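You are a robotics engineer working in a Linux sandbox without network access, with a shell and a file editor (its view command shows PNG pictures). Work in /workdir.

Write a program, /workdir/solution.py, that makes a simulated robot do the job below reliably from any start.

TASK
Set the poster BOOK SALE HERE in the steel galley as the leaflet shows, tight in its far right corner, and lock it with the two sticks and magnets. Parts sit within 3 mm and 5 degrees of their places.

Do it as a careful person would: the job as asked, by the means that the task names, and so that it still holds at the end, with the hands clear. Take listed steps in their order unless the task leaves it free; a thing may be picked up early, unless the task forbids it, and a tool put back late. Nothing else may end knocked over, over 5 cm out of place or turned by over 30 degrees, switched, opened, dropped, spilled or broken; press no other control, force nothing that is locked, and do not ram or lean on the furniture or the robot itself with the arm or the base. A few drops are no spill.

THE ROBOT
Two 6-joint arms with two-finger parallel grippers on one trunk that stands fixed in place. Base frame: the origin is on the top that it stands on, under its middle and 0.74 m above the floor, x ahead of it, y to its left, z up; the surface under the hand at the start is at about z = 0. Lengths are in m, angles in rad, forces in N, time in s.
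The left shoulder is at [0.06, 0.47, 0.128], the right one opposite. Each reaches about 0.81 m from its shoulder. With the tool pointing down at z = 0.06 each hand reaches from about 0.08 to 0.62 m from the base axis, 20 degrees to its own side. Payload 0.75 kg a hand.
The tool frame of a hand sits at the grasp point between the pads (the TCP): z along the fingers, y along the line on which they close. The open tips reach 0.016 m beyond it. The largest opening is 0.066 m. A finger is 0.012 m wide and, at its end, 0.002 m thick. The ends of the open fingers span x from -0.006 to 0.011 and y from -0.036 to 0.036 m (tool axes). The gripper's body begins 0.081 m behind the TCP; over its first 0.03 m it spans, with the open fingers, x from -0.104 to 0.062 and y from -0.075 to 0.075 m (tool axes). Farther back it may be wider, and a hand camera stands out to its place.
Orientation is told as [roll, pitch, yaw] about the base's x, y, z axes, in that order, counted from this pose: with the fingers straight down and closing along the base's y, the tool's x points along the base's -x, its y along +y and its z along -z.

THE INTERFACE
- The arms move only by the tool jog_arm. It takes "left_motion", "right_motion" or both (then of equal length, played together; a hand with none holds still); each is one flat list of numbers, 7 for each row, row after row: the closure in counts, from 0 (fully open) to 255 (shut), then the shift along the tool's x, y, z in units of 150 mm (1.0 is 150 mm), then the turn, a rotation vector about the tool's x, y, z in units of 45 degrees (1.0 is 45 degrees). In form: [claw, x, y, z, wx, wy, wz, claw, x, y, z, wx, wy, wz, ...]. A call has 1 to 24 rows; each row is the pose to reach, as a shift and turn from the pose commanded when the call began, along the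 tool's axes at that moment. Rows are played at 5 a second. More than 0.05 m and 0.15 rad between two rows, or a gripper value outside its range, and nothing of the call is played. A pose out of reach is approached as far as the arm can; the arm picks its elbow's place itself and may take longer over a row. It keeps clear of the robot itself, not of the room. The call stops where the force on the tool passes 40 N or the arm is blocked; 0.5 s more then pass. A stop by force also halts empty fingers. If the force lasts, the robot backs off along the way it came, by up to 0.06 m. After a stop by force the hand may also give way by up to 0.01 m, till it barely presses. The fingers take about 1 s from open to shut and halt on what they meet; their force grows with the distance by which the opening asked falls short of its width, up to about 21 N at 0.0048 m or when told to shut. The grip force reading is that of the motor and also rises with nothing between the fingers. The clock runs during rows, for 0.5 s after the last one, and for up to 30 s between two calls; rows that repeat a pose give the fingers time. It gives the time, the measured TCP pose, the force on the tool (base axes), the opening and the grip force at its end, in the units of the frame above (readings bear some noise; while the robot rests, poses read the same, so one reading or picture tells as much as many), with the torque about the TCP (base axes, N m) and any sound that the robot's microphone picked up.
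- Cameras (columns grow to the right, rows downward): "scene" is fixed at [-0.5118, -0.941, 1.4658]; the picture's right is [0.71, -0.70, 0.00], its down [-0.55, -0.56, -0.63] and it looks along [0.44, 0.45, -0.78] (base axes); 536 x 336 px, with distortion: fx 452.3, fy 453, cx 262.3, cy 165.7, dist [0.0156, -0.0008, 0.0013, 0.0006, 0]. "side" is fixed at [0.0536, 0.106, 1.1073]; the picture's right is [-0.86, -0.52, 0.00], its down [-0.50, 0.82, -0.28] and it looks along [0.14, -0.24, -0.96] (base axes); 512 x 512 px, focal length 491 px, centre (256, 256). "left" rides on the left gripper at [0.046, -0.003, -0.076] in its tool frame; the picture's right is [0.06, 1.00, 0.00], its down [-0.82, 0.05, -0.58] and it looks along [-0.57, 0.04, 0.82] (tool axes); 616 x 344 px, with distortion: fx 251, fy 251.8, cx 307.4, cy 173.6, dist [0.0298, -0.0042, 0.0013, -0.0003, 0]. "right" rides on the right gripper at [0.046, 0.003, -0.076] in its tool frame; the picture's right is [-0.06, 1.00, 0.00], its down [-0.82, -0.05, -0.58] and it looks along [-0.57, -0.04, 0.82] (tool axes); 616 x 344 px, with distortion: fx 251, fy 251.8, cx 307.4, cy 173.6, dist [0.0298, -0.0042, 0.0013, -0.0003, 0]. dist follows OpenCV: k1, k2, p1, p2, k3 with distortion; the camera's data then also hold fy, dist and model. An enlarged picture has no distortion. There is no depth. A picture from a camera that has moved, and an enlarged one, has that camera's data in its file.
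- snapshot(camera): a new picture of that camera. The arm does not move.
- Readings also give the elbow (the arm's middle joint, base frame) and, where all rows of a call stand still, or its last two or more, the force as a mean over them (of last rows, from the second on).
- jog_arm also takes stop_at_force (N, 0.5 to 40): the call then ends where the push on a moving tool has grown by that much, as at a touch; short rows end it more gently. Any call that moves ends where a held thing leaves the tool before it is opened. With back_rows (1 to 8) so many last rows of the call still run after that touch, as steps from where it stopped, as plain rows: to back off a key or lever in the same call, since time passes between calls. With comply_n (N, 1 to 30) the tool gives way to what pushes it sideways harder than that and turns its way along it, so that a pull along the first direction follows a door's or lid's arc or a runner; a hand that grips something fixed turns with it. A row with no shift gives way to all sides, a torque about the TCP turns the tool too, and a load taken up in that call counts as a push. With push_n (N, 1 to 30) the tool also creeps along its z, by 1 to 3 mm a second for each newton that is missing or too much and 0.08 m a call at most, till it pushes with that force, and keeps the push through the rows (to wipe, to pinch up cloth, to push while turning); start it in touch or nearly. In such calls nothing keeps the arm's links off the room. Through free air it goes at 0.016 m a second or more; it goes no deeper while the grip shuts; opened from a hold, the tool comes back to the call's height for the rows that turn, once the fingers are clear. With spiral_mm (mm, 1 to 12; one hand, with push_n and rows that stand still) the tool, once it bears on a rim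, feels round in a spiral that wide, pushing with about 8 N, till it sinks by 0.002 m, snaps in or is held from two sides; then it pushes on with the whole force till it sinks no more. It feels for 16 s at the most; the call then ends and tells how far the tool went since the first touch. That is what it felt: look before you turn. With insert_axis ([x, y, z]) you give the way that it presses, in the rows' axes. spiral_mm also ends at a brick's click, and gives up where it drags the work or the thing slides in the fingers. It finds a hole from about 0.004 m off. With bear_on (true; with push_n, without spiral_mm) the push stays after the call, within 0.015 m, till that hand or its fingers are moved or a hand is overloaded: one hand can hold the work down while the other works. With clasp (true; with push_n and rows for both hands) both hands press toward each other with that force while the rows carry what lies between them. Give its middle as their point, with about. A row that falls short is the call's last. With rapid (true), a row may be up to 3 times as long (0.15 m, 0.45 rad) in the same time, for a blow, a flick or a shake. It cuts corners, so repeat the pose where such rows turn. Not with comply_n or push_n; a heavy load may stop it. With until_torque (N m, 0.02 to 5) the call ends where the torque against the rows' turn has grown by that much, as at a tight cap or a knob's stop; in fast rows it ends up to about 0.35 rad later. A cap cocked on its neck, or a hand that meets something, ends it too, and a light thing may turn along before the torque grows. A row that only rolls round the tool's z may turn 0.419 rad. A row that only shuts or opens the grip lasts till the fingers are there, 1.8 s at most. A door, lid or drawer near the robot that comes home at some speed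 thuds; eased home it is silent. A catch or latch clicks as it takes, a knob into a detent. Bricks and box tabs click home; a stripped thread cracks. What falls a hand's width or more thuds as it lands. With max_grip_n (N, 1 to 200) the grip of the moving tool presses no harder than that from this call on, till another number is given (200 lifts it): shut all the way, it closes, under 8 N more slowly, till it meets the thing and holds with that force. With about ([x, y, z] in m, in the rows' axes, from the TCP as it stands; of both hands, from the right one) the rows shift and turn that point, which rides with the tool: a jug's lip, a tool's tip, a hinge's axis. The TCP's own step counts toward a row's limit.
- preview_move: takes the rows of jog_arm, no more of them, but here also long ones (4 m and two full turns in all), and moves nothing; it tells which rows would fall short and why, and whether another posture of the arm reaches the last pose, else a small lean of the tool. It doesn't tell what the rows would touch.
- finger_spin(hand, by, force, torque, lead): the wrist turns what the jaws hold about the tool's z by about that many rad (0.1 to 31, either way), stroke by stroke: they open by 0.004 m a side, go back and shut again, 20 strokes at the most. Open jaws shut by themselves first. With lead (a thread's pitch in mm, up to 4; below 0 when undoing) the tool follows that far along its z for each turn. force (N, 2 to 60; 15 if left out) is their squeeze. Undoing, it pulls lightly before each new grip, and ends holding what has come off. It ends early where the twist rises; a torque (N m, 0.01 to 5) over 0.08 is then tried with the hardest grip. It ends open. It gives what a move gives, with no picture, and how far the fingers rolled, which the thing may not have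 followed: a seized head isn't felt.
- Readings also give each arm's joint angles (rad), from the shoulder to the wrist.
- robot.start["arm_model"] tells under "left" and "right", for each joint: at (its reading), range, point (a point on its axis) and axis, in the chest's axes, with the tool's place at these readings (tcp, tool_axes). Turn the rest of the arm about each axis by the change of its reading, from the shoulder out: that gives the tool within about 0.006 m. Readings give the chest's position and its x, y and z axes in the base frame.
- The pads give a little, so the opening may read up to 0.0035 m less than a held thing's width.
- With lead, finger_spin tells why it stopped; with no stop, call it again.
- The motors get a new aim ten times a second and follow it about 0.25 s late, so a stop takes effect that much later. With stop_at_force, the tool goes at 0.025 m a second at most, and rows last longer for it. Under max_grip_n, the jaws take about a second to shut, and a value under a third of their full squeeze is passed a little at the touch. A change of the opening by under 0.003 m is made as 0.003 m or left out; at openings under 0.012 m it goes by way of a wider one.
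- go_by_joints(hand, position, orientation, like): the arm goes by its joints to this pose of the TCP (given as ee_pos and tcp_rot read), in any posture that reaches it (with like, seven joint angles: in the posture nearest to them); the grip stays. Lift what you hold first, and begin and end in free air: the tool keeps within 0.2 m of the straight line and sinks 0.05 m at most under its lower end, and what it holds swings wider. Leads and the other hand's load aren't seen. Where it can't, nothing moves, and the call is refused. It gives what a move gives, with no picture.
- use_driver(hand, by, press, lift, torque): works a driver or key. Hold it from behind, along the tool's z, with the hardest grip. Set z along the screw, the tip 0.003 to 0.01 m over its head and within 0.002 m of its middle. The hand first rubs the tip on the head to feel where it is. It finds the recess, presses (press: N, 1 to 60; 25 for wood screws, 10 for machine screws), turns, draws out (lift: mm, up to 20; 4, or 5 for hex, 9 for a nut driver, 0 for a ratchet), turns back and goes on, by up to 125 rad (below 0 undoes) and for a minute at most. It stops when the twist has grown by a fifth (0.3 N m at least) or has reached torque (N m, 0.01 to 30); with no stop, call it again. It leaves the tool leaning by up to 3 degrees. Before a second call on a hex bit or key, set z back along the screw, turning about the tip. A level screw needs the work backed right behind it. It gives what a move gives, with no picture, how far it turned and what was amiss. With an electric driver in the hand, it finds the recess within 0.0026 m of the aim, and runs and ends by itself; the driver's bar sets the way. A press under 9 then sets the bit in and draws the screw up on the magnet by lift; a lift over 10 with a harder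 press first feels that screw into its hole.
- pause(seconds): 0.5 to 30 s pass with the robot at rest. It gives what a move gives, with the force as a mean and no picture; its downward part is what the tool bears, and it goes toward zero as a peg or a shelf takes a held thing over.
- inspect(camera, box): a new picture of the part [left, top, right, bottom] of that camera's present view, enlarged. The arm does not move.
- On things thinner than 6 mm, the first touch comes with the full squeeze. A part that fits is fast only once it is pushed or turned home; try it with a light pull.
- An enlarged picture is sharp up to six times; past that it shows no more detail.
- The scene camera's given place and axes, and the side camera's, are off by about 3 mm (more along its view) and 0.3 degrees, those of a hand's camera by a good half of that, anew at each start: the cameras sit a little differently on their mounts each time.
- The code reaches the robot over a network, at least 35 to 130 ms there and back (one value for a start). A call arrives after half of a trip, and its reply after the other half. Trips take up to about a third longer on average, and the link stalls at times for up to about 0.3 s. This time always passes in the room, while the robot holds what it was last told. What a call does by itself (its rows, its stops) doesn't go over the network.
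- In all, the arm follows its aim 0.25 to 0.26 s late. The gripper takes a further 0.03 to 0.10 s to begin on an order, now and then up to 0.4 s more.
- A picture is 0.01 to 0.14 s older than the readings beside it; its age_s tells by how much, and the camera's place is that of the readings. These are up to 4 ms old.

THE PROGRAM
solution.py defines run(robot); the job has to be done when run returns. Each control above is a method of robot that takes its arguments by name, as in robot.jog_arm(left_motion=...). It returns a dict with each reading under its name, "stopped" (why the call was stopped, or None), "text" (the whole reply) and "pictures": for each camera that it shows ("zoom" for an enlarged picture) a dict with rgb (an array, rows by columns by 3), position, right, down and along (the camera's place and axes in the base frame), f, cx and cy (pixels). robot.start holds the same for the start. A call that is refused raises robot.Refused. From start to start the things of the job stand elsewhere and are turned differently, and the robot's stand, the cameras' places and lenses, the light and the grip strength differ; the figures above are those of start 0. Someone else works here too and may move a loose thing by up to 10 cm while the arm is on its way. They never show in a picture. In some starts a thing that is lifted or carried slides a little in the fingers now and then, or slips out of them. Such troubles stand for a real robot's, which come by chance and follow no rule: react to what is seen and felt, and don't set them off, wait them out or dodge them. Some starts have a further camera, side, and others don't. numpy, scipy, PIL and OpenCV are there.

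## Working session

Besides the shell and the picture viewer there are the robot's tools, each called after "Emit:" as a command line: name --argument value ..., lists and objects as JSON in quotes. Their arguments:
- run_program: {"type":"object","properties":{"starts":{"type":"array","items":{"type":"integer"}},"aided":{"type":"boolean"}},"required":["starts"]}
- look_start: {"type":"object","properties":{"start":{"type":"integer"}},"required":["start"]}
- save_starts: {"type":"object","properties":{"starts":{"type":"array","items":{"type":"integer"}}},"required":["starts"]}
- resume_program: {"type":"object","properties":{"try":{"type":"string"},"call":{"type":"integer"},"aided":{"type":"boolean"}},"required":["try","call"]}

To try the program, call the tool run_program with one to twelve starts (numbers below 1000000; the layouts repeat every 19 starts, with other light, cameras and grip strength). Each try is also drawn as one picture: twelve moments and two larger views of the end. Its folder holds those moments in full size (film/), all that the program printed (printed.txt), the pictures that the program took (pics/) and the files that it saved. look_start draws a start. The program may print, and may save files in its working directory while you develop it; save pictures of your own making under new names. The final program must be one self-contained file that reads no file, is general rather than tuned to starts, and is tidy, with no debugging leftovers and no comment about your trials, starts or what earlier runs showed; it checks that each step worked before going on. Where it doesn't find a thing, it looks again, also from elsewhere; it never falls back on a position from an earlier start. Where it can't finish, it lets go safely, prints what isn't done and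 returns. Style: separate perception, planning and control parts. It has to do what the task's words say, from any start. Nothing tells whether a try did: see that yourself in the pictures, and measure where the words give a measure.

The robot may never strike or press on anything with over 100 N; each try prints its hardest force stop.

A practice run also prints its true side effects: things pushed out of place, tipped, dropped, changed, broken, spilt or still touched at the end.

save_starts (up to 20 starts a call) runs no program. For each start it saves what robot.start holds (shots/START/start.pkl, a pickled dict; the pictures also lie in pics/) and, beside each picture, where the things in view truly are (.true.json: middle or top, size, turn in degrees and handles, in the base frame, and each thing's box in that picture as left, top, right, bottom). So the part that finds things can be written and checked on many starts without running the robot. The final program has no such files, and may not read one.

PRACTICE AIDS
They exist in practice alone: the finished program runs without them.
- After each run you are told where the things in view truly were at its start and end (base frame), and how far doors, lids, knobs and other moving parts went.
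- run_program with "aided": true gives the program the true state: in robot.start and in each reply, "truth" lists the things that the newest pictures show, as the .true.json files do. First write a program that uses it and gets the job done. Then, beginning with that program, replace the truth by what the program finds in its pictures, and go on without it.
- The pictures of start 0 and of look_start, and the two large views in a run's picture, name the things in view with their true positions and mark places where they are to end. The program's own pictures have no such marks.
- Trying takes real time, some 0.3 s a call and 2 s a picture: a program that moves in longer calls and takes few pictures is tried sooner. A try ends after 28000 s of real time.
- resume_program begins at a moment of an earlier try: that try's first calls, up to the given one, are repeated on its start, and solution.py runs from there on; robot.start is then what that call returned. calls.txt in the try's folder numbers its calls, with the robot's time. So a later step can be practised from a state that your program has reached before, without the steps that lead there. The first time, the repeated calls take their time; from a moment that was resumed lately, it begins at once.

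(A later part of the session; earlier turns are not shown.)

Emit:
run_program --starts '[165,166,167,168,169,170,171,172,173,174,175,176]'

```text
start 165: the program ran to its end; ended at 1111 s after 592 calls; force stops 0; side effects: none; picture: runs/031_start165/film.png
truly, at the start (base frame, m): letter b block middle [0.192, -0.353, 0.016], turned -10.0 degrees; letter o block middle [0.258, 0.359, 0.021], turned 9.0 degrees; letter o block middle [0.322, -0.315, 0.021], turned -178.0 degrees; letter k block middle [0.169, 0.27, 0.012], turned 80.0 degrees; thin spacing strip middle [0.467, 0.199, 0.017], turned -156.0 degrees; letter s block middle [0.175, -0.281, 0.012], turned -56.0 degrees; letter a block middle [0.508, 0.306, 0.021], turned 15.0 degrees; letter l block middle [0.408, 0.276, 0.021], turned 105.0 degrees; letter e block middle [0.199, 0.12, 0.018], turned 36.0 degrees; thin spacing strip middle [0.496, 0.08, 0.017], turned -64.0 degrees; letter h block middle [0.312, 0.307, 0.021], turned -97.0 degrees; letter e block middle [0.141, -0.069, 0.012], turned 15.0 degrees; letter r block middle [0.266, -0.166, 0.021], turned -94.0 degrees; letter e block middle [0.487, -0.427, 0.021], turned -137.0 degrees; long side stick middle [0.405, -0.245, 0.017], turned -90.0 degrees; short foot stick middle [0.482, -0.226, 0.017], turned -81.0 degrees
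truly, at the end (base frame, m): letter b block middle [0.419, -0.116, 0.025], turned -90.0 degrees; letter o block middle [0.419, -0.056, 0.025], turned 90.0 degrees; letter o block middle [0.419, -0.086, 0.025], turned -90.0 degrees; letter k block middle [0.418, -0.026, 0.025], turned -90.0 degrees; thin spacing strip middle [0.394, -0.071, 0.021], turned 90.0 degrees; letter s block middle [0.369, -0.116, 0.025], turned -90.0 degrees; letter a block middle [0.369, -0.086, 0.025], turned -90.0 degrees; letter l block middle [0.369, -0.056, 0.025], turned -90.0 degrees; letter e block middle [0.318, -0.027, 0.025], turned -90.0 degrees; thin spacing strip middle [0.344, -0.071, 0.021], turned -90.0 degrees; letter h block middle [0.319, -0.116, 0.025], turned -90.0 degrees; letter e block middle [0.319, -0.087, 0.025], turned -90.0 degrees; letter r block middle [0.319, -0.057, 0.025], turned -90.0 degrees; letter e block middle [0.368, -0.026, 0.025], turned -90.0 degrees; long side stick middle [0.369, -0.001, 0.021], turned 0.0 degrees; short foot stick middle [0.288, -0.072, 0.021], turned -90.0 degrees
The poster is set and locked.

start 166: the program ran to its end; ended at 1221 s after 643 calls; force stops 0; side effects: none; picture: runs/031_start166/film.png
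truly, at the start (base frame, m): letter b block middle [0.2, -0.431, 0.018], turned -83.0 degrees; letter o block middle [0.227, 0.363, 0.021], turned 102.0 degrees; letter o block middle [0.444, -0.45, 0.021], turned 113.0 degrees; letter k block middle [0.169, 0.224, 0.012], turned 90.0 degrees; thin spacing strip middle [0.405, 0.165, 0.017], turned -90.0 degrees; letter s block middle [0.255, -0.197, 0.021], turned 165.0 degrees; letter a block middle [0.453, 0.233, 0.021], turned 1.0 degrees; letter l block middle [0.337, 0.206, 0.021], turned 161.0 degrees; letter e block middle [0.2, 0.142, 0.017], turned -2.0 degrees; thin spacing strip middle [0.48, 0.123, 0.017], turned -23.0 degrees; letter h block middle [0.337, 0.104, 0.021], turned 100.0 degrees; letter e block middle [0.191, -0.349, 0.017], turned 45.0 degrees; letter r block middle [0.176, -0.286, 0.012], turned -53.0 degrees; letter e block middle [0.299, -0.26, 0.021], turned -143.0 degrees; long side stick middle [0.405, -0.245, 0.017], turned -90.0 degrees; short foot stick middle [0.46, -0.245, 0.017], turned -90.0 degrees
truly, at the end (base frame, m): letter b block middle [0.419, -0.117, 0.025], turned -90.0 degrees; letter o block middle [0.419, -0.057, 0.025], turned -90.0 degrees; letter o block middle [0.419, -0.087, 0.025], turned -90.0 degrees; letter k block middle [0.419, -0.027, 0.025], turned -90.0 degrees; thin spacing strip middle [0.394, -0.072, 0.021], turned -90.0 degrees; letter s block middle [0.369, -0.117, 0.025], turned -90.0 degrees; letter a block middle [0.369, -0.087, 0.025], turned -90.0 degrees; letter l block middle [0.369, -0.057, 0.025], turned -90.0 degrees; letter e block middle [0.319, -0.027, 0.025], turned -90.0 degrees; thin spacing strip middle [0.344, -0.072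, 0.021], turned -90.0 degrees; letter h block middle [0.319, -0.117, 0.025], turned -90.0 degrees; letter e block middle [0.369, -0.027, 0.025], turned -90.0 degrees; letter r block middle [0.319, -0.057, 0.025], turned -90.0 degrees; letter e block middle [0.319, -0.087, 0.025], turned -90.0 degrees; long side stick middle [0.37, -0.002, 0.021], turned -180.0 degrees; short foot stick middle [0.288, -0.073, 0.021], turned -90.0 degrees
The poster is set and locked.

start 167: the program ran to its end; ended at 1071 s after 575 calls; force stops 0; side effects: none; picture: runs/031_start167/film.png
truly, at the start (base frame, m): letter b block middle [0.25, -0.344, 0.021], turned -170.0 degrees; letter o block middle [0.14, 0.097, 0.012], turned 113.0 degrees; letter o block middle [0.331, -0.35, 0.021], turned 130.0 degrees; letter k block middle [0.171, 0.261, 0.012], turned -140.0 degrees; thin spacing strip middle [0.37, 0.309, 0.017], turned -179.0 degrees; letter s block middle [0.237, -0.275, 0.021], turned 106.0 degrees; letter a block middle [0.333, 0.269, 0.021], turned 4.0 degrees; letter l block middle [0.5, 0.104, 0.021], turned -12.0 degrees; letter e block middle [0.255, 0.121, 0.021], turned -92.0 degrees; thin spacing strip middle [0.514, 0.201, 0.016], turned -147.0 degrees; letter h block middle [0.293, 0.197, 0.021], turned -100.0 degrees; letter e block middle [0.167, -0.351, 0.012], turned -32.0 degrees; letter r block middle [0.194, -0.189, 0.017], turned 154.0 degrees; letter e block middle [0.392, -0.468, 0.017], turned -178.0 degrees; long side stick middle [0.405, -0.245, 0.017], turned -90.0 degrees; short foot stick middle [0.458, -0.274, 0.017], turned 79.0 degrees
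truly, at the end (base frame, m): letter b block middle [0.419, -0.116, 0.025], turned -90.0 degrees; letter o block middle [0.419, -0.056, 0.025], turned 90.0 degrees; letter o block middle [0.419, -0.086, 0.025], turned 90.0 degrees; letter k block middle [0.419, -0.026, 0.025], turned -90.0 degrees; thin spacing strip middle [0.344, -0.071, 0.021], turned 90.0 degrees; letter s block middle [0.369, -0.116, 0.025], turned -90.0 degrees; letter a block middle [0.369, -0.086, 0.025], turned -90.0 degrees; letter l block middle [0.369, -0.056, 0.025], turned -90.0 degrees; letter e block middle [0.319, -0.086, 0.025], turned -90.0 degrees; thin spacing strip middle [0.394, -0.071, 0.021], turned 90.0 degrees; letter h block middle [0.319, -0.116, 0.025], turned -90.0 degrees; letter e block middle [0.319, -0.026, 0.025], turned -90.0 degrees; letter r block middle [0.319, -0.056, 0.025], turned -90.0 degrees; letter e block middle [0.369, -0.026, 0.025], turned -90.0 degrees; long side stick middle [0.369, -0.001, 0.021], turned -180.0 degrees; short foot stick middle [0.288, -0.072, 0.021], turned 90.0 degrees
The poster is set and locked.

start 168: the program ran to its end; ended at 1298 s after 684 calls; force stops 0; side effects: none; picture: runs/031_start168/film.png
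truly, at the start (base frame, m): letter b block middle [0.175, -0.393, 0.012], turned 140.0 degrees; letter o block middle [0.169, 0.299, 0.012], turned 78.0 degrees; letter o block middle [0.441, -0.403, 0.021], turned 88.0 degrees; letter k block middle [0.238, 0.14, 0.021], turned 177.0 degrees; thin spacing strip middle [0.511, 0.272, 0.017], turned -160.0 degrees; letter s block middle [0.266, -0.347, 0.021], turned -97.0 degrees; letter a block middle [0.486, -0.036, 0.021], turned 76.0 degrees; letter l block middle [0.356, 0.086, 0.021], turned 3.0 degrees; letter e block middle [0.173, 0.086, 0.012], turned -83.0 degrees; thin spacing strip middle [0.481, 0.101, 0.017], turned -100.0 degrees; letter h block middle [0.391, 0.33, 0.021], turned 12.0 degrees; letter e block middle [0.189, -0.115, 0.016], turned -155.0 degrees; letter r block middle [0.179, -0.295, 0.012], turned 175.0 degrees; letter e block middle [0.362, -0.526, 0.017], turned -23.0 degrees; long side stick middle [0.425, -0.297, 0.017], turned -92.0 degrees; short foot stick middle [0.487, -0.267, 0.017], turned 74.0 degrees
truly, at the end (base frame, m): letter b block middle [0.418, -0.167, 0.025], turned -90.0 degrees; letter o block middle [0.418, -0.107, 0.025], turned 90.0 degrees; letter o block middle [0.418, -0.137, 0.025], turned -90.0 degrees; letter k block middle [0.418, -0.077, 0.025], turned -90.0 degrees; thin spacing strip middle [0.393, -0.122, 0.021], turned -90.0 degrees; letter s block middle [0.368, -0.167, 0.025], turned -90.0 degrees; letter a block middle [0.368, -0.137, 0.025], turned -90.0 degrees; letter l block middle [0.368, -0.107, 0.025], turned -90.0 degrees; letter e block middle [0.318, -0.077, 0.025], turned -90.0 degrees; thin spacing strip middle [0.343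, -0.122, 0.021], turned -90.0 degrees; letter h block middle [0.318, -0.167, 0.025], turned -90.0 degrees; letter e block middle [0.368, -0.077, 0.025], turned -90.0 degrees; letter r block middle [0.318, -0.107, 0.025], turned -90.0 degrees; letter e block middle [0.318, -0.137, 0.025], turned -90.0 degrees; long side stick middle [0.369, -0.052, 0.021], turned 0.0 degrees; short foot stick middle [0.287, -0.122, 0.021], turned 90.0 degrees
The poster is set and locked.

start 169: the program ran to its end; ended at 1085 s after 579 calls; force stops 0; side effects: none; picture: runs/031_start169/film.png
truly, at the start (base frame, m): letter b block middle [0.174, -0.334, 0.012], turned -10.0 degrees; letter o block middle [0.166, 0.363, 0.012], turned 101.0 degrees; letter o block middle [0.388, -0.348, 0.021], turned -88.0 degrees; letter k block middle [0.175, 0.21, 0.012], turned 53.0 degrees; thin spacing strip middle [0.517, 0.138, 0.016], turned -35.0 degrees; letter s block middle [0.255, -0.254, 0.021], turned -90.0 degrees; letter a block middle [0.333, 0.393, 0.019], turned -52.0 degrees; letter l block middle [0.367, 0.276, 0.021], turned -32.0 degrees; letter e block middle [0.186, 0.128, 0.016], turned -106.0 degrees; thin spacing strip middle [0.494, -0.015, 0.017], turned 72.0 degrees; letter h block middle [0.387, 0.111, 0.021], turned -84.0 degrees; letter e block middle [0.254, -0.397, 0.021], turned -38.0 degrees; letter r block middle [0.175, -0.19, 0.012], turned 115.0 degrees; letter e block middle [0.443, -0.401, 0.021], turned -7.0 degrees; long side stick middle [0.405, -0.245, 0.017], turned -90.0 degrees; short foot stick middle [0.481, -0.157, 0.017], turned 75.0 degrees
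truly, at the end (base frame, m): letter b block middle [0.419, -0.116, 0.025], turned -90.0 degrees; letter o block middle [0.419, -0.056, 0.025], turned -90.0 degrees; letter o block middle [0.419, -0.086, 0.025], turned -90.0 degrees; letter k block middle [0.419, -0.026, 0.025], turned -90.0 degrees; thin spacing strip middle [0.344, -0.072, 0.021], turned -90.0 degrees; letter s block middle [0.369, -0.117, 0.025], turned -90.0 degrees; letter a block middle [0.369, -0.087, 0.025], turned -90.0 degrees; letter l block middle [0.369, -0.057, 0.025], turned -90.0 degrees; letter e block middle [0.319, -0.027, 0.025], turned -90.0 degrees; thin spacing strip middle [0.394, -0.072, 0.021], turned 90.0 degrees; letter h block middle [0.319, -0.117, 0.025], turned -90.0 degrees; letter e block middle [0.319, -0.087, 0.025], turned -90.0 degrees; letter r block middle [0.319, -0.057, 0.025], turned -90.0 degrees; letter e block middle [0.369, -0.027, 0.025], turned -90.0 degrees; long side stick middle [0.37, -0.002, 0.021], turned 0.0 degrees; short foot stick middle [0.288, -0.072, 0.021], turned 90.0 degrees
The poster is set and locked.

start 170: the program ran to its end; ended at 1050 s after 554 calls; force stops 0; side effects: none; picture: runs/031_start170/film.png
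truly, at the start (base frame, m): letter b block middle [0.168, -0.315, 0.012], turned -111.0 degrees; letter o block middle [0.277, 0.348, 0.021], turned -8.0 degrees; letter o block middle [0.358, -0.267, 0.021], turned 107.0 degrees; letter k block middle [0.056, 0.092, 0.012], turned 118.0 degrees; thin spacing strip middle [0.405, 0.165, 0.017], turned -90.0 degrees; letter s block middle [0.192, -0.235, 0.012], turned -6.0 degrees; letter a block middle [0.488, 0.001, 0.021], turned 139.0 degrees; letter l block middle [0.495, 0.293, 0.021], turned -162.0 degrees; letter e block middle [0.182, 0.02, 0.012], turned 146.0 degrees; thin spacing strip middle [0.499, 0.155, 0.017], turned 62.0 degrees; letter h block middle [0.333, 0.121, 0.021], turned -86.0 degrees; letter e block middle [0.132, -0.08, 0.012], turned 50.0 degrees; letter r block middle [0.255, -0.191, 0.021], turned -88.0 degrees; letter e block middle [0.395, -0.365, 0.021], turned 37.0 degrees; long side stick middle [0.405, -0.245, 0.017], turned -90.0 degrees; short foot stick middle [0.48, -0.339, 0.017], turned -69.0 degrees
truly, at the end (base frame, m): letter b block middle [0.419, -0.116, 0.025], turned -90.0 degrees; letter o block middle [0.419, -0.056, 0.025], turned 90.0 degrees; letter o block middle [0.419, -0.086, 0.025], turned -90.0 degrees; letter k block middle [0.418, -0.026, 0.025], turned -90.0 degrees; thin spacing strip middle [0.394, -0.071, 0.021], turned -90.0 degrees; letter s block middle [0.369, -0.116, 0.025], turned -90.0 degrees; letter a block middle [0.369, -0.086, 0.025], turned -90.0 degrees; letter e block middle [0.319, -0.087, 0.025], turned -90.0 degrees; thin spacing strip middle [0.344, -0.071, 0.021], turned 90.0 degrees; letter h block middle [0.319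, -0.117, 0.025], turned -90.0 degrees; letter e block middle [0.368, -0.026, 0.025], turned -90.0 degrees; letter r block middle [0.319, -0.057, 0.025], turned -90.0 degrees; letter e block middle [0.318, -0.027, 0.025], turned -90.0 degrees; long side stick middle [0.369, -0.001, 0.021], turned 0.0 degrees; short foot stick middle [0.288, -0.072, 0.021], turned -90.0 degrees; galley magnet middle [0.371, 0.02, 0.029], turned -180.0 degrees
The poster is set and locked.

start 171: the program ran to its end; ended at 1103 s after 619 calls; force stops 0; side effects: none; picture: runs/031_start171/film.png
truly, at the start (base frame, m): letter b block middle [0.214, -0.514, 0.018], turned -48.0 degrees; letter o block middle [0.165, 0.277, 0.012], turned -160.0 degrees; letter o block middle [0.486, -0.431, 0.021], turned 97.0 degrees; letter k block middle [0.255, 0.134, 0.021], turned -93.0 degrees; thin spacing strip middle [0.492, 0.001, 0.017], turned -72.0 degrees; letter s block middle [0.17, -0.23, 0.012], turned 46.0 degrees; letter a block middle [0.397, 0.342, 0.019], turned -168.0 degrees; letter l block middle [0.316, 0.163, 0.021], turned -116.0 degrees; letter e block middle [0.176, 0.031, 0.012], turned -133.0 degrees; thin spacing strip middle [0.449, 0.177, 0.017], turned -172.0 degrees; letter h block middle [0.496, 0.228, 0.021], turned 149.0 degrees; letter e block middle [0.229, -0.432, 0.021], turned -124.0 degrees; letter r block middle [0.236, -0.23, 0.021], turned 49.0 degrees; letter e block middle [0.379, -0.514, 0.018], turned 84.0 degrees; long side stick middle [0.405, -0.295, 0.017], turned -90.0 degrees; short foot stick middle [0.492, -0.257, 0.017], turned -89.0 degrees
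truly, at the end (base frame, m): letter b block middle [0.419, -0.166, 0.025], turned -90.0 degrees; letter o block middle [0.419, -0.106, 0.025], turned 90.0 degrees; letter o block middle [0.419, -0.136, 0.025], turned 90.0 degrees; letter k block middle [0.419, -0.076, 0.025], turned -90.0 degrees; thin spacing strip middle [0.344, -0.121, 0.021], turned -90.0 degrees; letter s block middle [0.369, -0.166, 0.025], turned -90.0 degrees; letter a block middle [0.369, -0.136, 0.025], turned -90.0 degrees; letter l block middle [0.369, -0.106, 0.025], turned -90.0 degrees; letter e block middle [0.319, -0.136, 0.025], turned -90.0 degrees; thin spacing strip middle [0.394, -0.121, 0.021], turned -90.0 degrees; letter h block middle [0.319, -0.166, 0.025], turned -90.0 degrees; letter e block middle [0.319, -0.076, 0.025], turned -90.0 degrees; letter r block middle [0.319, -0.106, 0.025], turned -90.0 degrees; letter e block middle [0.369, -0.076, 0.025], turned -90.0 degrees; long side stick middle [0.37, -0.051, 0.021], turned 0.0 degrees; short foot stick middle [0.288, -0.122, 0.021], turned -90.0 degrees
The poster is set and locked.

start 172: the program ran to its end; ended at 1175 s after 614 calls; force stops 0; side effects: none; picture: runs/031_start172/film.png
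truly, at the start (base frame, m): letter b block middle [0.137, -0.113, 0.012], turned 33.0 degrees; letter o block middle [0.166, 0.276, 0.012], turned 139.0 degrees; letter o block middle [0.339, -0.396, 0.021], turned -25.0 degrees; letter k block middle [0.199, 0.375, 0.018], turned 41.0 degrees; thin spacing strip middle [0.405, 0.165, 0.017], turned -90.0 degrees; letter s block middle [0.256, -0.238, 0.021], turned 22.0 degrees; letter a block middle [0.336, 0.212, 0.021], turned 45.0 degrees; letter l block middle [0.365, 0.36, 0.021], turned -50.0 degrees; letter e block middle [0.238, 0.135, 0.021], turned 75.0 degrees; thin spacing strip middle [0.5, 0.151, 0.017], turned -99.0 degrees; letter h block middle [0.357, 0.273, 0.021], turned 7.0 degrees; letter e block middle [0.186, -0.317, 0.016], turned -107.0 degrees; letter r block middle [0.271, -0.171, 0.021], turned 103.0 degrees; letter e block middle [0.427, -0.416, 0.021], turned 171.0 degrees; long side stick middle [0.405, -0.245, 0.017], turned -90.0 degrees; short foot stick middle [0.46, -0.245, 0.017], turned -90.0 degrees
truly, at the end (base frame, m): letter b block middle [0.418, -0.116, 0.025], turned -90.0 degrees; letter o block middle [0.418, -0.056, 0.025], turned -90.0 degrees; letter o block middle [0.418, -0.086, 0.025], turned 90.0 degrees; letter k block middle [0.418, -0.026, 0.025], turned -90.0 degrees; thin spacing strip middle [0.393, -0.071, 0.021], turned -90.0 degrees; letter s block middle [0.368, -0.116, 0.025], turned -90.0 degrees; letter a block middle [0.368, -0.086, 0.025], turned -90.0 degrees; letter l block middle [0.368, -0.056, 0.025], turned -90.0 degrees; letter e block middle [0.318, -0.026, 0.025], turned -90.0 degrees; thin spacing strip middle [0.343,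 -0.071, 0.021], turned -90.0 degrees; letter h block middle [0.318, -0.116, 0.025], turned -90.0 degrees; letter e block middle [0.318, -0.086, 0.025], turned -90.0 degrees; letter r block middle [0.318, -0.056, 0.025], turned -90.0 degrees; letter e block middle [0.368, -0.026, 0.025], turned -90.0 degrees; long side stick middle [0.369, -0.001, 0.021], turned 0.0 degrees; short foot stick middle [0.287, -0.072, 0.021], turned -90.0 degrees
The poster is set and locked.

start 173: the program ran to its end; ended at 1490 s after 767 calls; force stops 1, the hardest at 40 N; side effects: none; picture: runs/031_start173/film.png
truly, at the start (base frame, m): letter b block middle [0.215, -0.276, 0.021], turned 24.0 degrees; letter o block middle [0.217, 0.417, 0.021], turned -180.0 degrees; letter o block middle [0.358, -0.211, 0.021], turned 77.0 degrees; letter k block middle [0.089, 0.213, 0.012], turned 133.0 degrees; thin spacing strip middle [0.383, 0.352, 0.017], turned -160.0 degrees; letter s block middle [0.275, -0.147, 0.021], turned 30.0 degrees; letter a block middle [0.508, 0.233, 0.021], turned 87.0 degrees; letter l block middle [0.514, 0.17, 0.02], turned 123.0 degrees; letter e block middle [0.254, 0.203, 0.021], turned -113.0 degrees; thin spacing strip middle [0.44, 0.433, 0.017], turned 176.0 degrees; letter h block middle [0.325, 0.478, 0.021], turned 91.0 degrees; letter e block middle [0.163, 0.076, 0.012], turned -144.0 degrees; letter r block middle [0.195, -0.101, 0.017], turned 127.0 degrees; letter e block middle [0.463, -0.349, 0.021], turned 154.0 degrees; long side stick middle [0.405, -0.145, 0.017], turned -90.0 degrees; short foot stick middle [0.46, -0.131, 0.017], turned -111.0 degrees
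truly, at the end (base frame, m): letter b block middle [0.415, -0.01, 0.025], turned -90.0 degrees; letter o block middle [0.414, 0.02, 0.025], turned -90.0 degrees; letter o block middle [0.414, 0.05, 0.025], turned 90.0 degrees; letter k block middle [0.414, 0.08, 0.025], turned -90.0 degrees; thin spacing strip middle [0.389, 0.035, 0.021], turned 90.0 degrees; letter s block middle [0.364, -0.01, 0.025], turned -90.0 degrees; letter a block middle [0.364, 0.02, 0.025], turned -90.0 degrees; letter l block middle [0.364, 0.05, 0.025], turned -90.0 degrees; letter e block middle [0.364, 0.08, 0.025], turned -90.0 degrees; thin spacing strip middle [0.339, 0.035, 0.021], turned 90.0 degrees; letter h block middle [0.314, -0.01, 0.025], turned -90.0 degrees; letter e block middle [0.314, 0.02, 0.025], turned -90.0 degrees; letter r block middle [0.314, 0.05, 0.025], turned -90.0 degrees; letter e block middle [0.314, 0.08, 0.025], turned -90.0 degrees; long side stick middle [0.364, 0.105, 0.021], turned -180.0 degrees; short foot stick middle [0.283, 0.034, 0.021], turned -90.0 degrees
Setback: stopped in row 5 (left hand): the force on the tool passed its limit at 40 N (the readings are from after the stop); the commanded pose is now the measured one
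The poster is set and locked.

start 174: the program ran to its end; ended at 1439 s after 764 calls; force stops 1, the hardest at 40 N; side effects: none; picture: runs/031_start174/film.png
truly, at the start (base frame, m): letter b block middle [0.218, -0.307, 0.021], turned 18.0 degrees; letter o block middle [0.217, 0.395, 0.017], turned 93.0 degrees; letter o block middle [0.312, -0.283, 0.021], turned 89.0 degrees; letter k block middle [0.146, -0.087, 0.012], turned 52.0 degrees; thin spacing strip middle [0.481, 0.02, 0.017], turned 79.0 degrees; letter s block middle [0.255, -0.254, 0.021], turned -90.0 degrees; letter a block middle [0.322, 0.347, 0.021], turned -167.0 degrees; letter l block middle [0.386, 0.342, 0.021], turned -170.0 degrees; letter e block middle [0.282, 0.113, 0.021], turned -21.0 degrees; thin spacing strip middle [0.505, 0.344, 0.017], turned -51.0 degrees; letter h block middle [0.5, 0.124, 0.021], turned 88.0 degrees; letter e block middle [0.127, -0.191, 0.012], turned 172.0 degrees; letter r block middle [0.218, -0.193, 0.021], turned 19.0 degrees; letter e block middle [0.346, -0.35, 0.021], turned -79.0 degrees; long side stick middle [0.385, -0.219, 0.017], turned -93.0 degrees; short foot stick middle [0.468, -0.334, 0.017], turned -101.0 degrees
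truly, at the end (base frame, m): letter b block middle [0.42, -0.117, 0.025], turned -90.0 degrees; letter o block middle [0.419, -0.057, 0.025], turned -90.0 degrees; letter o block middle [0.419, -0.087, 0.025], turned 90.0 degrees; letter k block middle [0.419, -0.027, 0.025], turned -90.0 degrees; thin spacing strip middle [0.394, -0.071, 0.021], turned 90.0 degrees; letter s block middle [0.37, -0.116, 0.025], turned -90.0 degrees; letter a block middle [0.369, -0.086, 0.025], turned -90.0 degrees; letter l block middle [0.369, -0.056, 0.025], turned -90.0 degrees; letter e block middle [0.319, -0.026, 0.025], turned -90.0 degrees; thin spacing strip middle [0.344, -0.071, 0.021], turned 90.0 degrees; letter h block middle [0.32, -0.117, 0.025], turned -90.0 degrees; letter e block middle [0.369, -0.026, 0.025], turned -90.0 degrees; letter r block middle [0.319, -0.056, 0.025], turned -90.0 degrees; letter e block middle [0.32, -0.086, 0.025], turned -90.0 degrees; long side stick middle [0.37, -0.001, 0.021], turned 0.0 degrees; short foot stick middle [0.288, -0.072, 0.021], turned -90.0 degrees
The poster is set and locked.

start 175: the program ran to its end; ended at 1145 s after 601 calls; force stops 0; side effects: none; picture: runs/031_start175/film.png
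truly, at the start (base frame, m): letter b block middle [0.26, -0.4, 0.021], turned 9.0 degrees; letter o block middle [0.171, 0.363, 0.012], turned -54.0 degrees; letter o block middle [0.333, -0.254, 0.021], turned -88.0 degrees; letter k block middle [0.248, 0.313, 0.021], turned 173.0 degrees; thin spacing strip middle [0.516, 0.235, 0.016], turned 131.0 degrees; letter s block middle [0.255, -0.254, 0.021], turned -90.0 degrees; letter a block middle [0.506, 0.104, 0.021], turned 120.0 degrees; letter l block middle [0.324, 0.302, 0.021], turned -153.0 degrees; letter e block middle [0.176, 0.006, 0.012], turned -16.0 degrees; thin spacing strip middle [0.468, 0.336, 0.017], turned -173.0 degrees; letter h block middle [0.317, 0.198, 0.021], turned 77.0 degrees; letter e block middle [0.165, -0.285, 0.012], turned -174.0 degrees; letter r block middle [0.213, -0.2, 0.021], turned -3.0 degrees; letter e block middle [0.308, -0.339, 0.021], turned -2.0 degrees; long side stick middle [0.405, -0.245, 0.017], turned -90.0 degrees; short foot stick middle [0.492, -0.276, 0.017], turned 89.0 degrees
truly, at the end (base frame, m): letter b block middle [0.419, -0.116, 0.025], turned -90.0 degrees; letter o block middle [0.418, -0.056, 0.025], turned 90.0 degrees; letter o block middle [0.419, -0.086, 0.025], turned -90.0 degrees; letter k block middle [0.418, -0.026, 0.025], turned -90.0 degrees; thin spacing strip middle [0.344, -0.071, 0.021], turned 90.0 degrees; letter s block middle [0.369, -0.116, 0.025], turned -90.0 degrees; letter a block middle [0.369, -0.086, 0.025], turned -90.0 degrees; letter l block middle [0.368, -0.056, 0.025], turned -90.0 degrees; letter e block middle [0.368, -0.026, 0.025], turned -90.0 degrees; thin spacing strip middle [0.394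, -0.071, 0.021], turned 90.0 degrees; letter h block middle [0.319, -0.116, 0.025], turned -90.0 degrees; letter e block middle [0.319, -0.086, 0.025], turned -90.0 degrees; letter r block middle [0.318, -0.056, 0.025], turned -90.0 degrees; letter e block middle [0.318, -0.026, 0.025], turned -90.0 degrees; long side stick middle [0.369, -0.001, 0.021], turned -180.0 degrees; short foot stick middle [0.288, -0.072, 0.021], turned 90.0 degrees
The poster is set and locked.

start 176: the program ran to its end; ended at 1185 s after 612 calls; force stops 0; side effects: none; picture: runs/031_start176/film.png
truly, at the start (base frame, m): letter b block middle [0.114, -0.089, 0.012], turned 161.0 degrees; letter o block middle [0.286, 0.481, 0.021], turned 119.0 degrees; letter o block middle [0.304, -0.285, 0.021], turned -20.0 degrees; letter k block middle [0.276, 0.401, 0.021], turned -111.0 degrees; thin spacing strip middle [0.499, 0.141, 0.017], turned 56.0 degrees; letter s block middle [0.242, -0.17, 0.021], turned -163.0 degrees; letter a block middle [0.291, 0.26, 0.021], turned -172.0 degrees; letter l block middle [0.372, 0.378, 0.021], turned 47.0 degrees; letter e block middle [0.174, 0.211, 0.012], turned 120.0 degrees; thin spacing strip middle [0.482, 0.3, 0.017], turned 34.0 degrees; letter h block middle [0.369, 0.454, 0.021], turned -133.0 degrees; letter e block middle [0.17, -0.279, 0.012], turned 2.0 degrees; letter r block middle [0.255, -0.091, 0.021], turned -88.0 degrees; letter e block middle [0.298, -0.365, 0.018], turned 158.0 degrees; long side stick middle [0.405, -0.145, 0.017], turned -90.0 degrees; short foot stick middle [0.477, -0.185, 0.017], turned -87.0 degrees
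truly, at the end (base frame, m): letter b block middle [0.418, -0.016, 0.025], turned -90.0 degrees; letter o block middle [0.418, 0.014, 0.025], turned -90.0 degrees; letter o block middle [0.419, 0.044, 0.025], turned 90.0 degrees; letter k block middle [0.419, 0.074, 0.025], turned -90.0 degrees; thin spacing strip middle [0.344, 0.029, 0.021], turned 90.0 degrees; letter s block middle [0.368, -0.016, 0.025], turned -90.0 degrees; letter a block middle [0.368, 0.014, 0.025], turned -90.0 degrees; letter l block middle [0.369, 0.044, 0.025], turned -90.0 degrees; letter e block middle [0.369, 0.074, 0.025], turned -90.0 degrees; thin spacing strip middle [0.393, 0.029, 0.021], turned -90.0 degrees; letter h block middle [0.318, -0.016, 0.025], turned -90.0 degrees; letter e block middle [0.318, 0.014, 0.025], turned -90.0 degrees; letter r block middle [0.319, 0.044, 0.025], turned -90.0 degrees; letter e block middle [0.319, 0.074, 0.025], turned -90.0 degrees; long side stick middle [0.37, 0.099, 0.021], turned 180.0 degrees; short foot stick middle [0.288, 0.028, 0.021], turned -90.0 degrees
The poster is set and locked.
```

```bash
cd /workdir && cat lastpics.py && python lastpics.py 031 && ls runs/031_start173 runs/031_start173/film
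```

```text
import sys,glob,cv2,numpy as np,os
ims=[]
for d in sorted(glob.glob('runs/'+sys.argv[1]+'_*')):
    f=sorted(glob.glob(d+'/pics/*.png'),key=lambda s:int(os.path.basename(s).split('_')[0]))[-int(sys.argv[2]) if len(sys.argv)>2 else -1]
    im=cv2.imread(f); im=cv2.resize(im,(616,344)); cv2.putText(im,d.split('start')[1],(4,20),0,.7,(255,255,0),2); ims.append(im)
while len(ims)%3: ims.append(ims[0]*0)
cv2.imwrite('tmp/a.png',np.vstack([np.hstack(ims[i:i+3]) for i in range(0,len(ims),3)]))
runs/031_start173:
calls.txt
film
film.png
pics
printed.txt
solution.py

runs/031_start173/film:
00_0s.png
01_38s.png
02_109s.png
03_161s.png
04_249s.png
05_344s.png
06_533s.png
07_735s.png
08_907s.png
09_1072s.png
10_1321s.png
11_1490s.png
```

View /workdir/tmp/a.png

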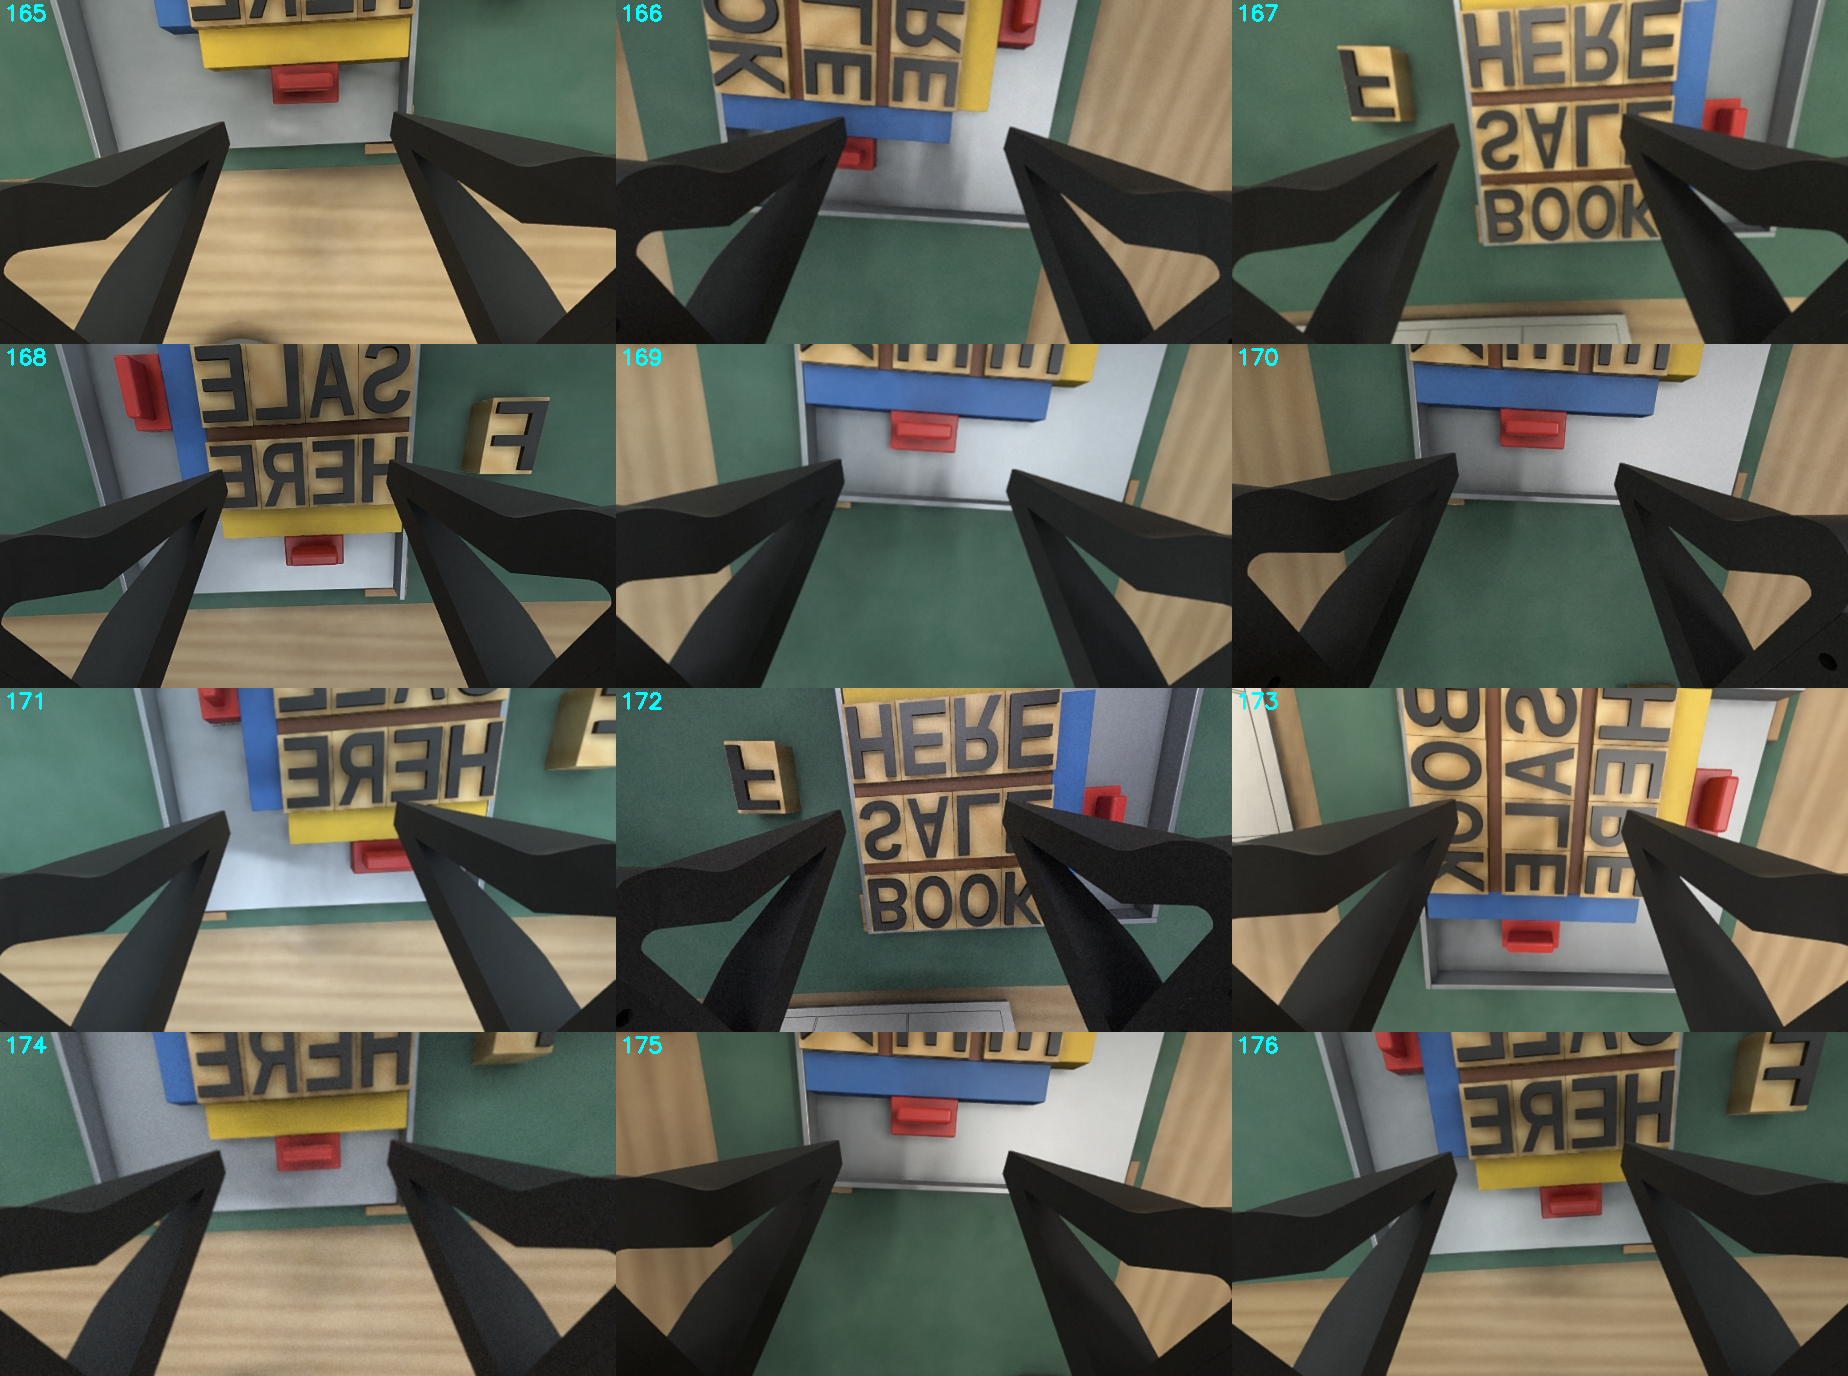

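View /workdir/runs/031_start173/film.png

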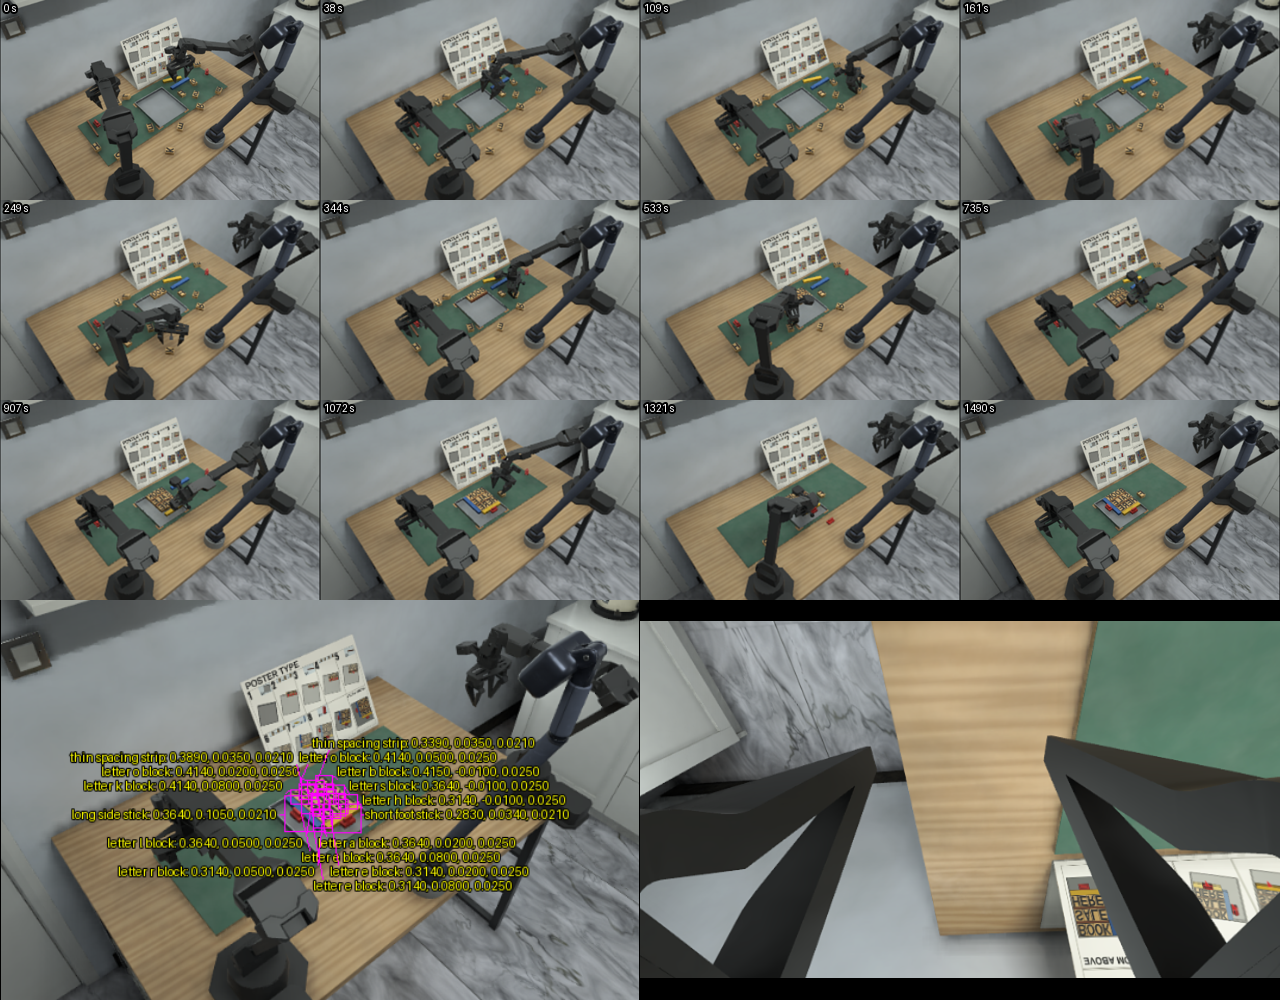

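```bash
cd /workdir && cat mos.py; ls runs/031_start173/pics/*.png | sed 's/.*\///' | sort -n | tail -24 | tr '\n' ' '; echo; ls runs/031_start170/pics/*.png | sed 's/.*\///' | sort -n | tail -10 | tr '\n' ' '; echo; grep -n -i "stop" runs/031_start173/calls.txt | cut -c1-200 | head; tail -3 runs/031_start173/calls.txt | cut -c1-200
```

```text
import sys,glob,cv2,numpy as np,os
d=glob.glob('runs/'+sys.argv[1])[0]; ims=[]
for n in sys.argv[2:]:
    f=glob.glob(d+'/pics/%03d_*.png'%int(n))[0]
    im=cv2.resize(cv2.imread(f),(616,344)); cv2.putText(im,os.path.basename(f)[:-4],(4,20),0,.7,(255,255,0),2); ims.append(im)
while len(ims)%3: ims.append(ims[0]*0)
cv2.imwrite('tmp/a.png',np.vstack([np.hstack(ims[i:i+3]) for i in range(0,len(ims),3)]))
733_left.png 736_right.png 739_left.png 742_left.png 744_left.png 746_left.png 755_left.png 758_right.png 761_left.png 768_left.png 776_left.png 778_left.png 780_left.png 789_left.png 797_left.png 800_right.png 803_left.png 807_right.png 811_left.png 815_right.png 820_left.png 822_left.png 825_left.png 827_left.png 
566_right.png 570_left.png 579_left.png 587_left.png 591_right.png 594_right.png 596_right.png 600_right.png 603_right.png 607_left.png 
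765 1484.1 s jog_arm
766 1484.2 s snapshot
767 1490.1 s jog_arm
```

```bash
cd /workdir && python mos.py 031_start173 807 811 815 820 822 825 && cp tmp/a.png tmp/b.png && python mos.py 031_start170 591 594 596 600 603 607
```

```text
(no output)
```

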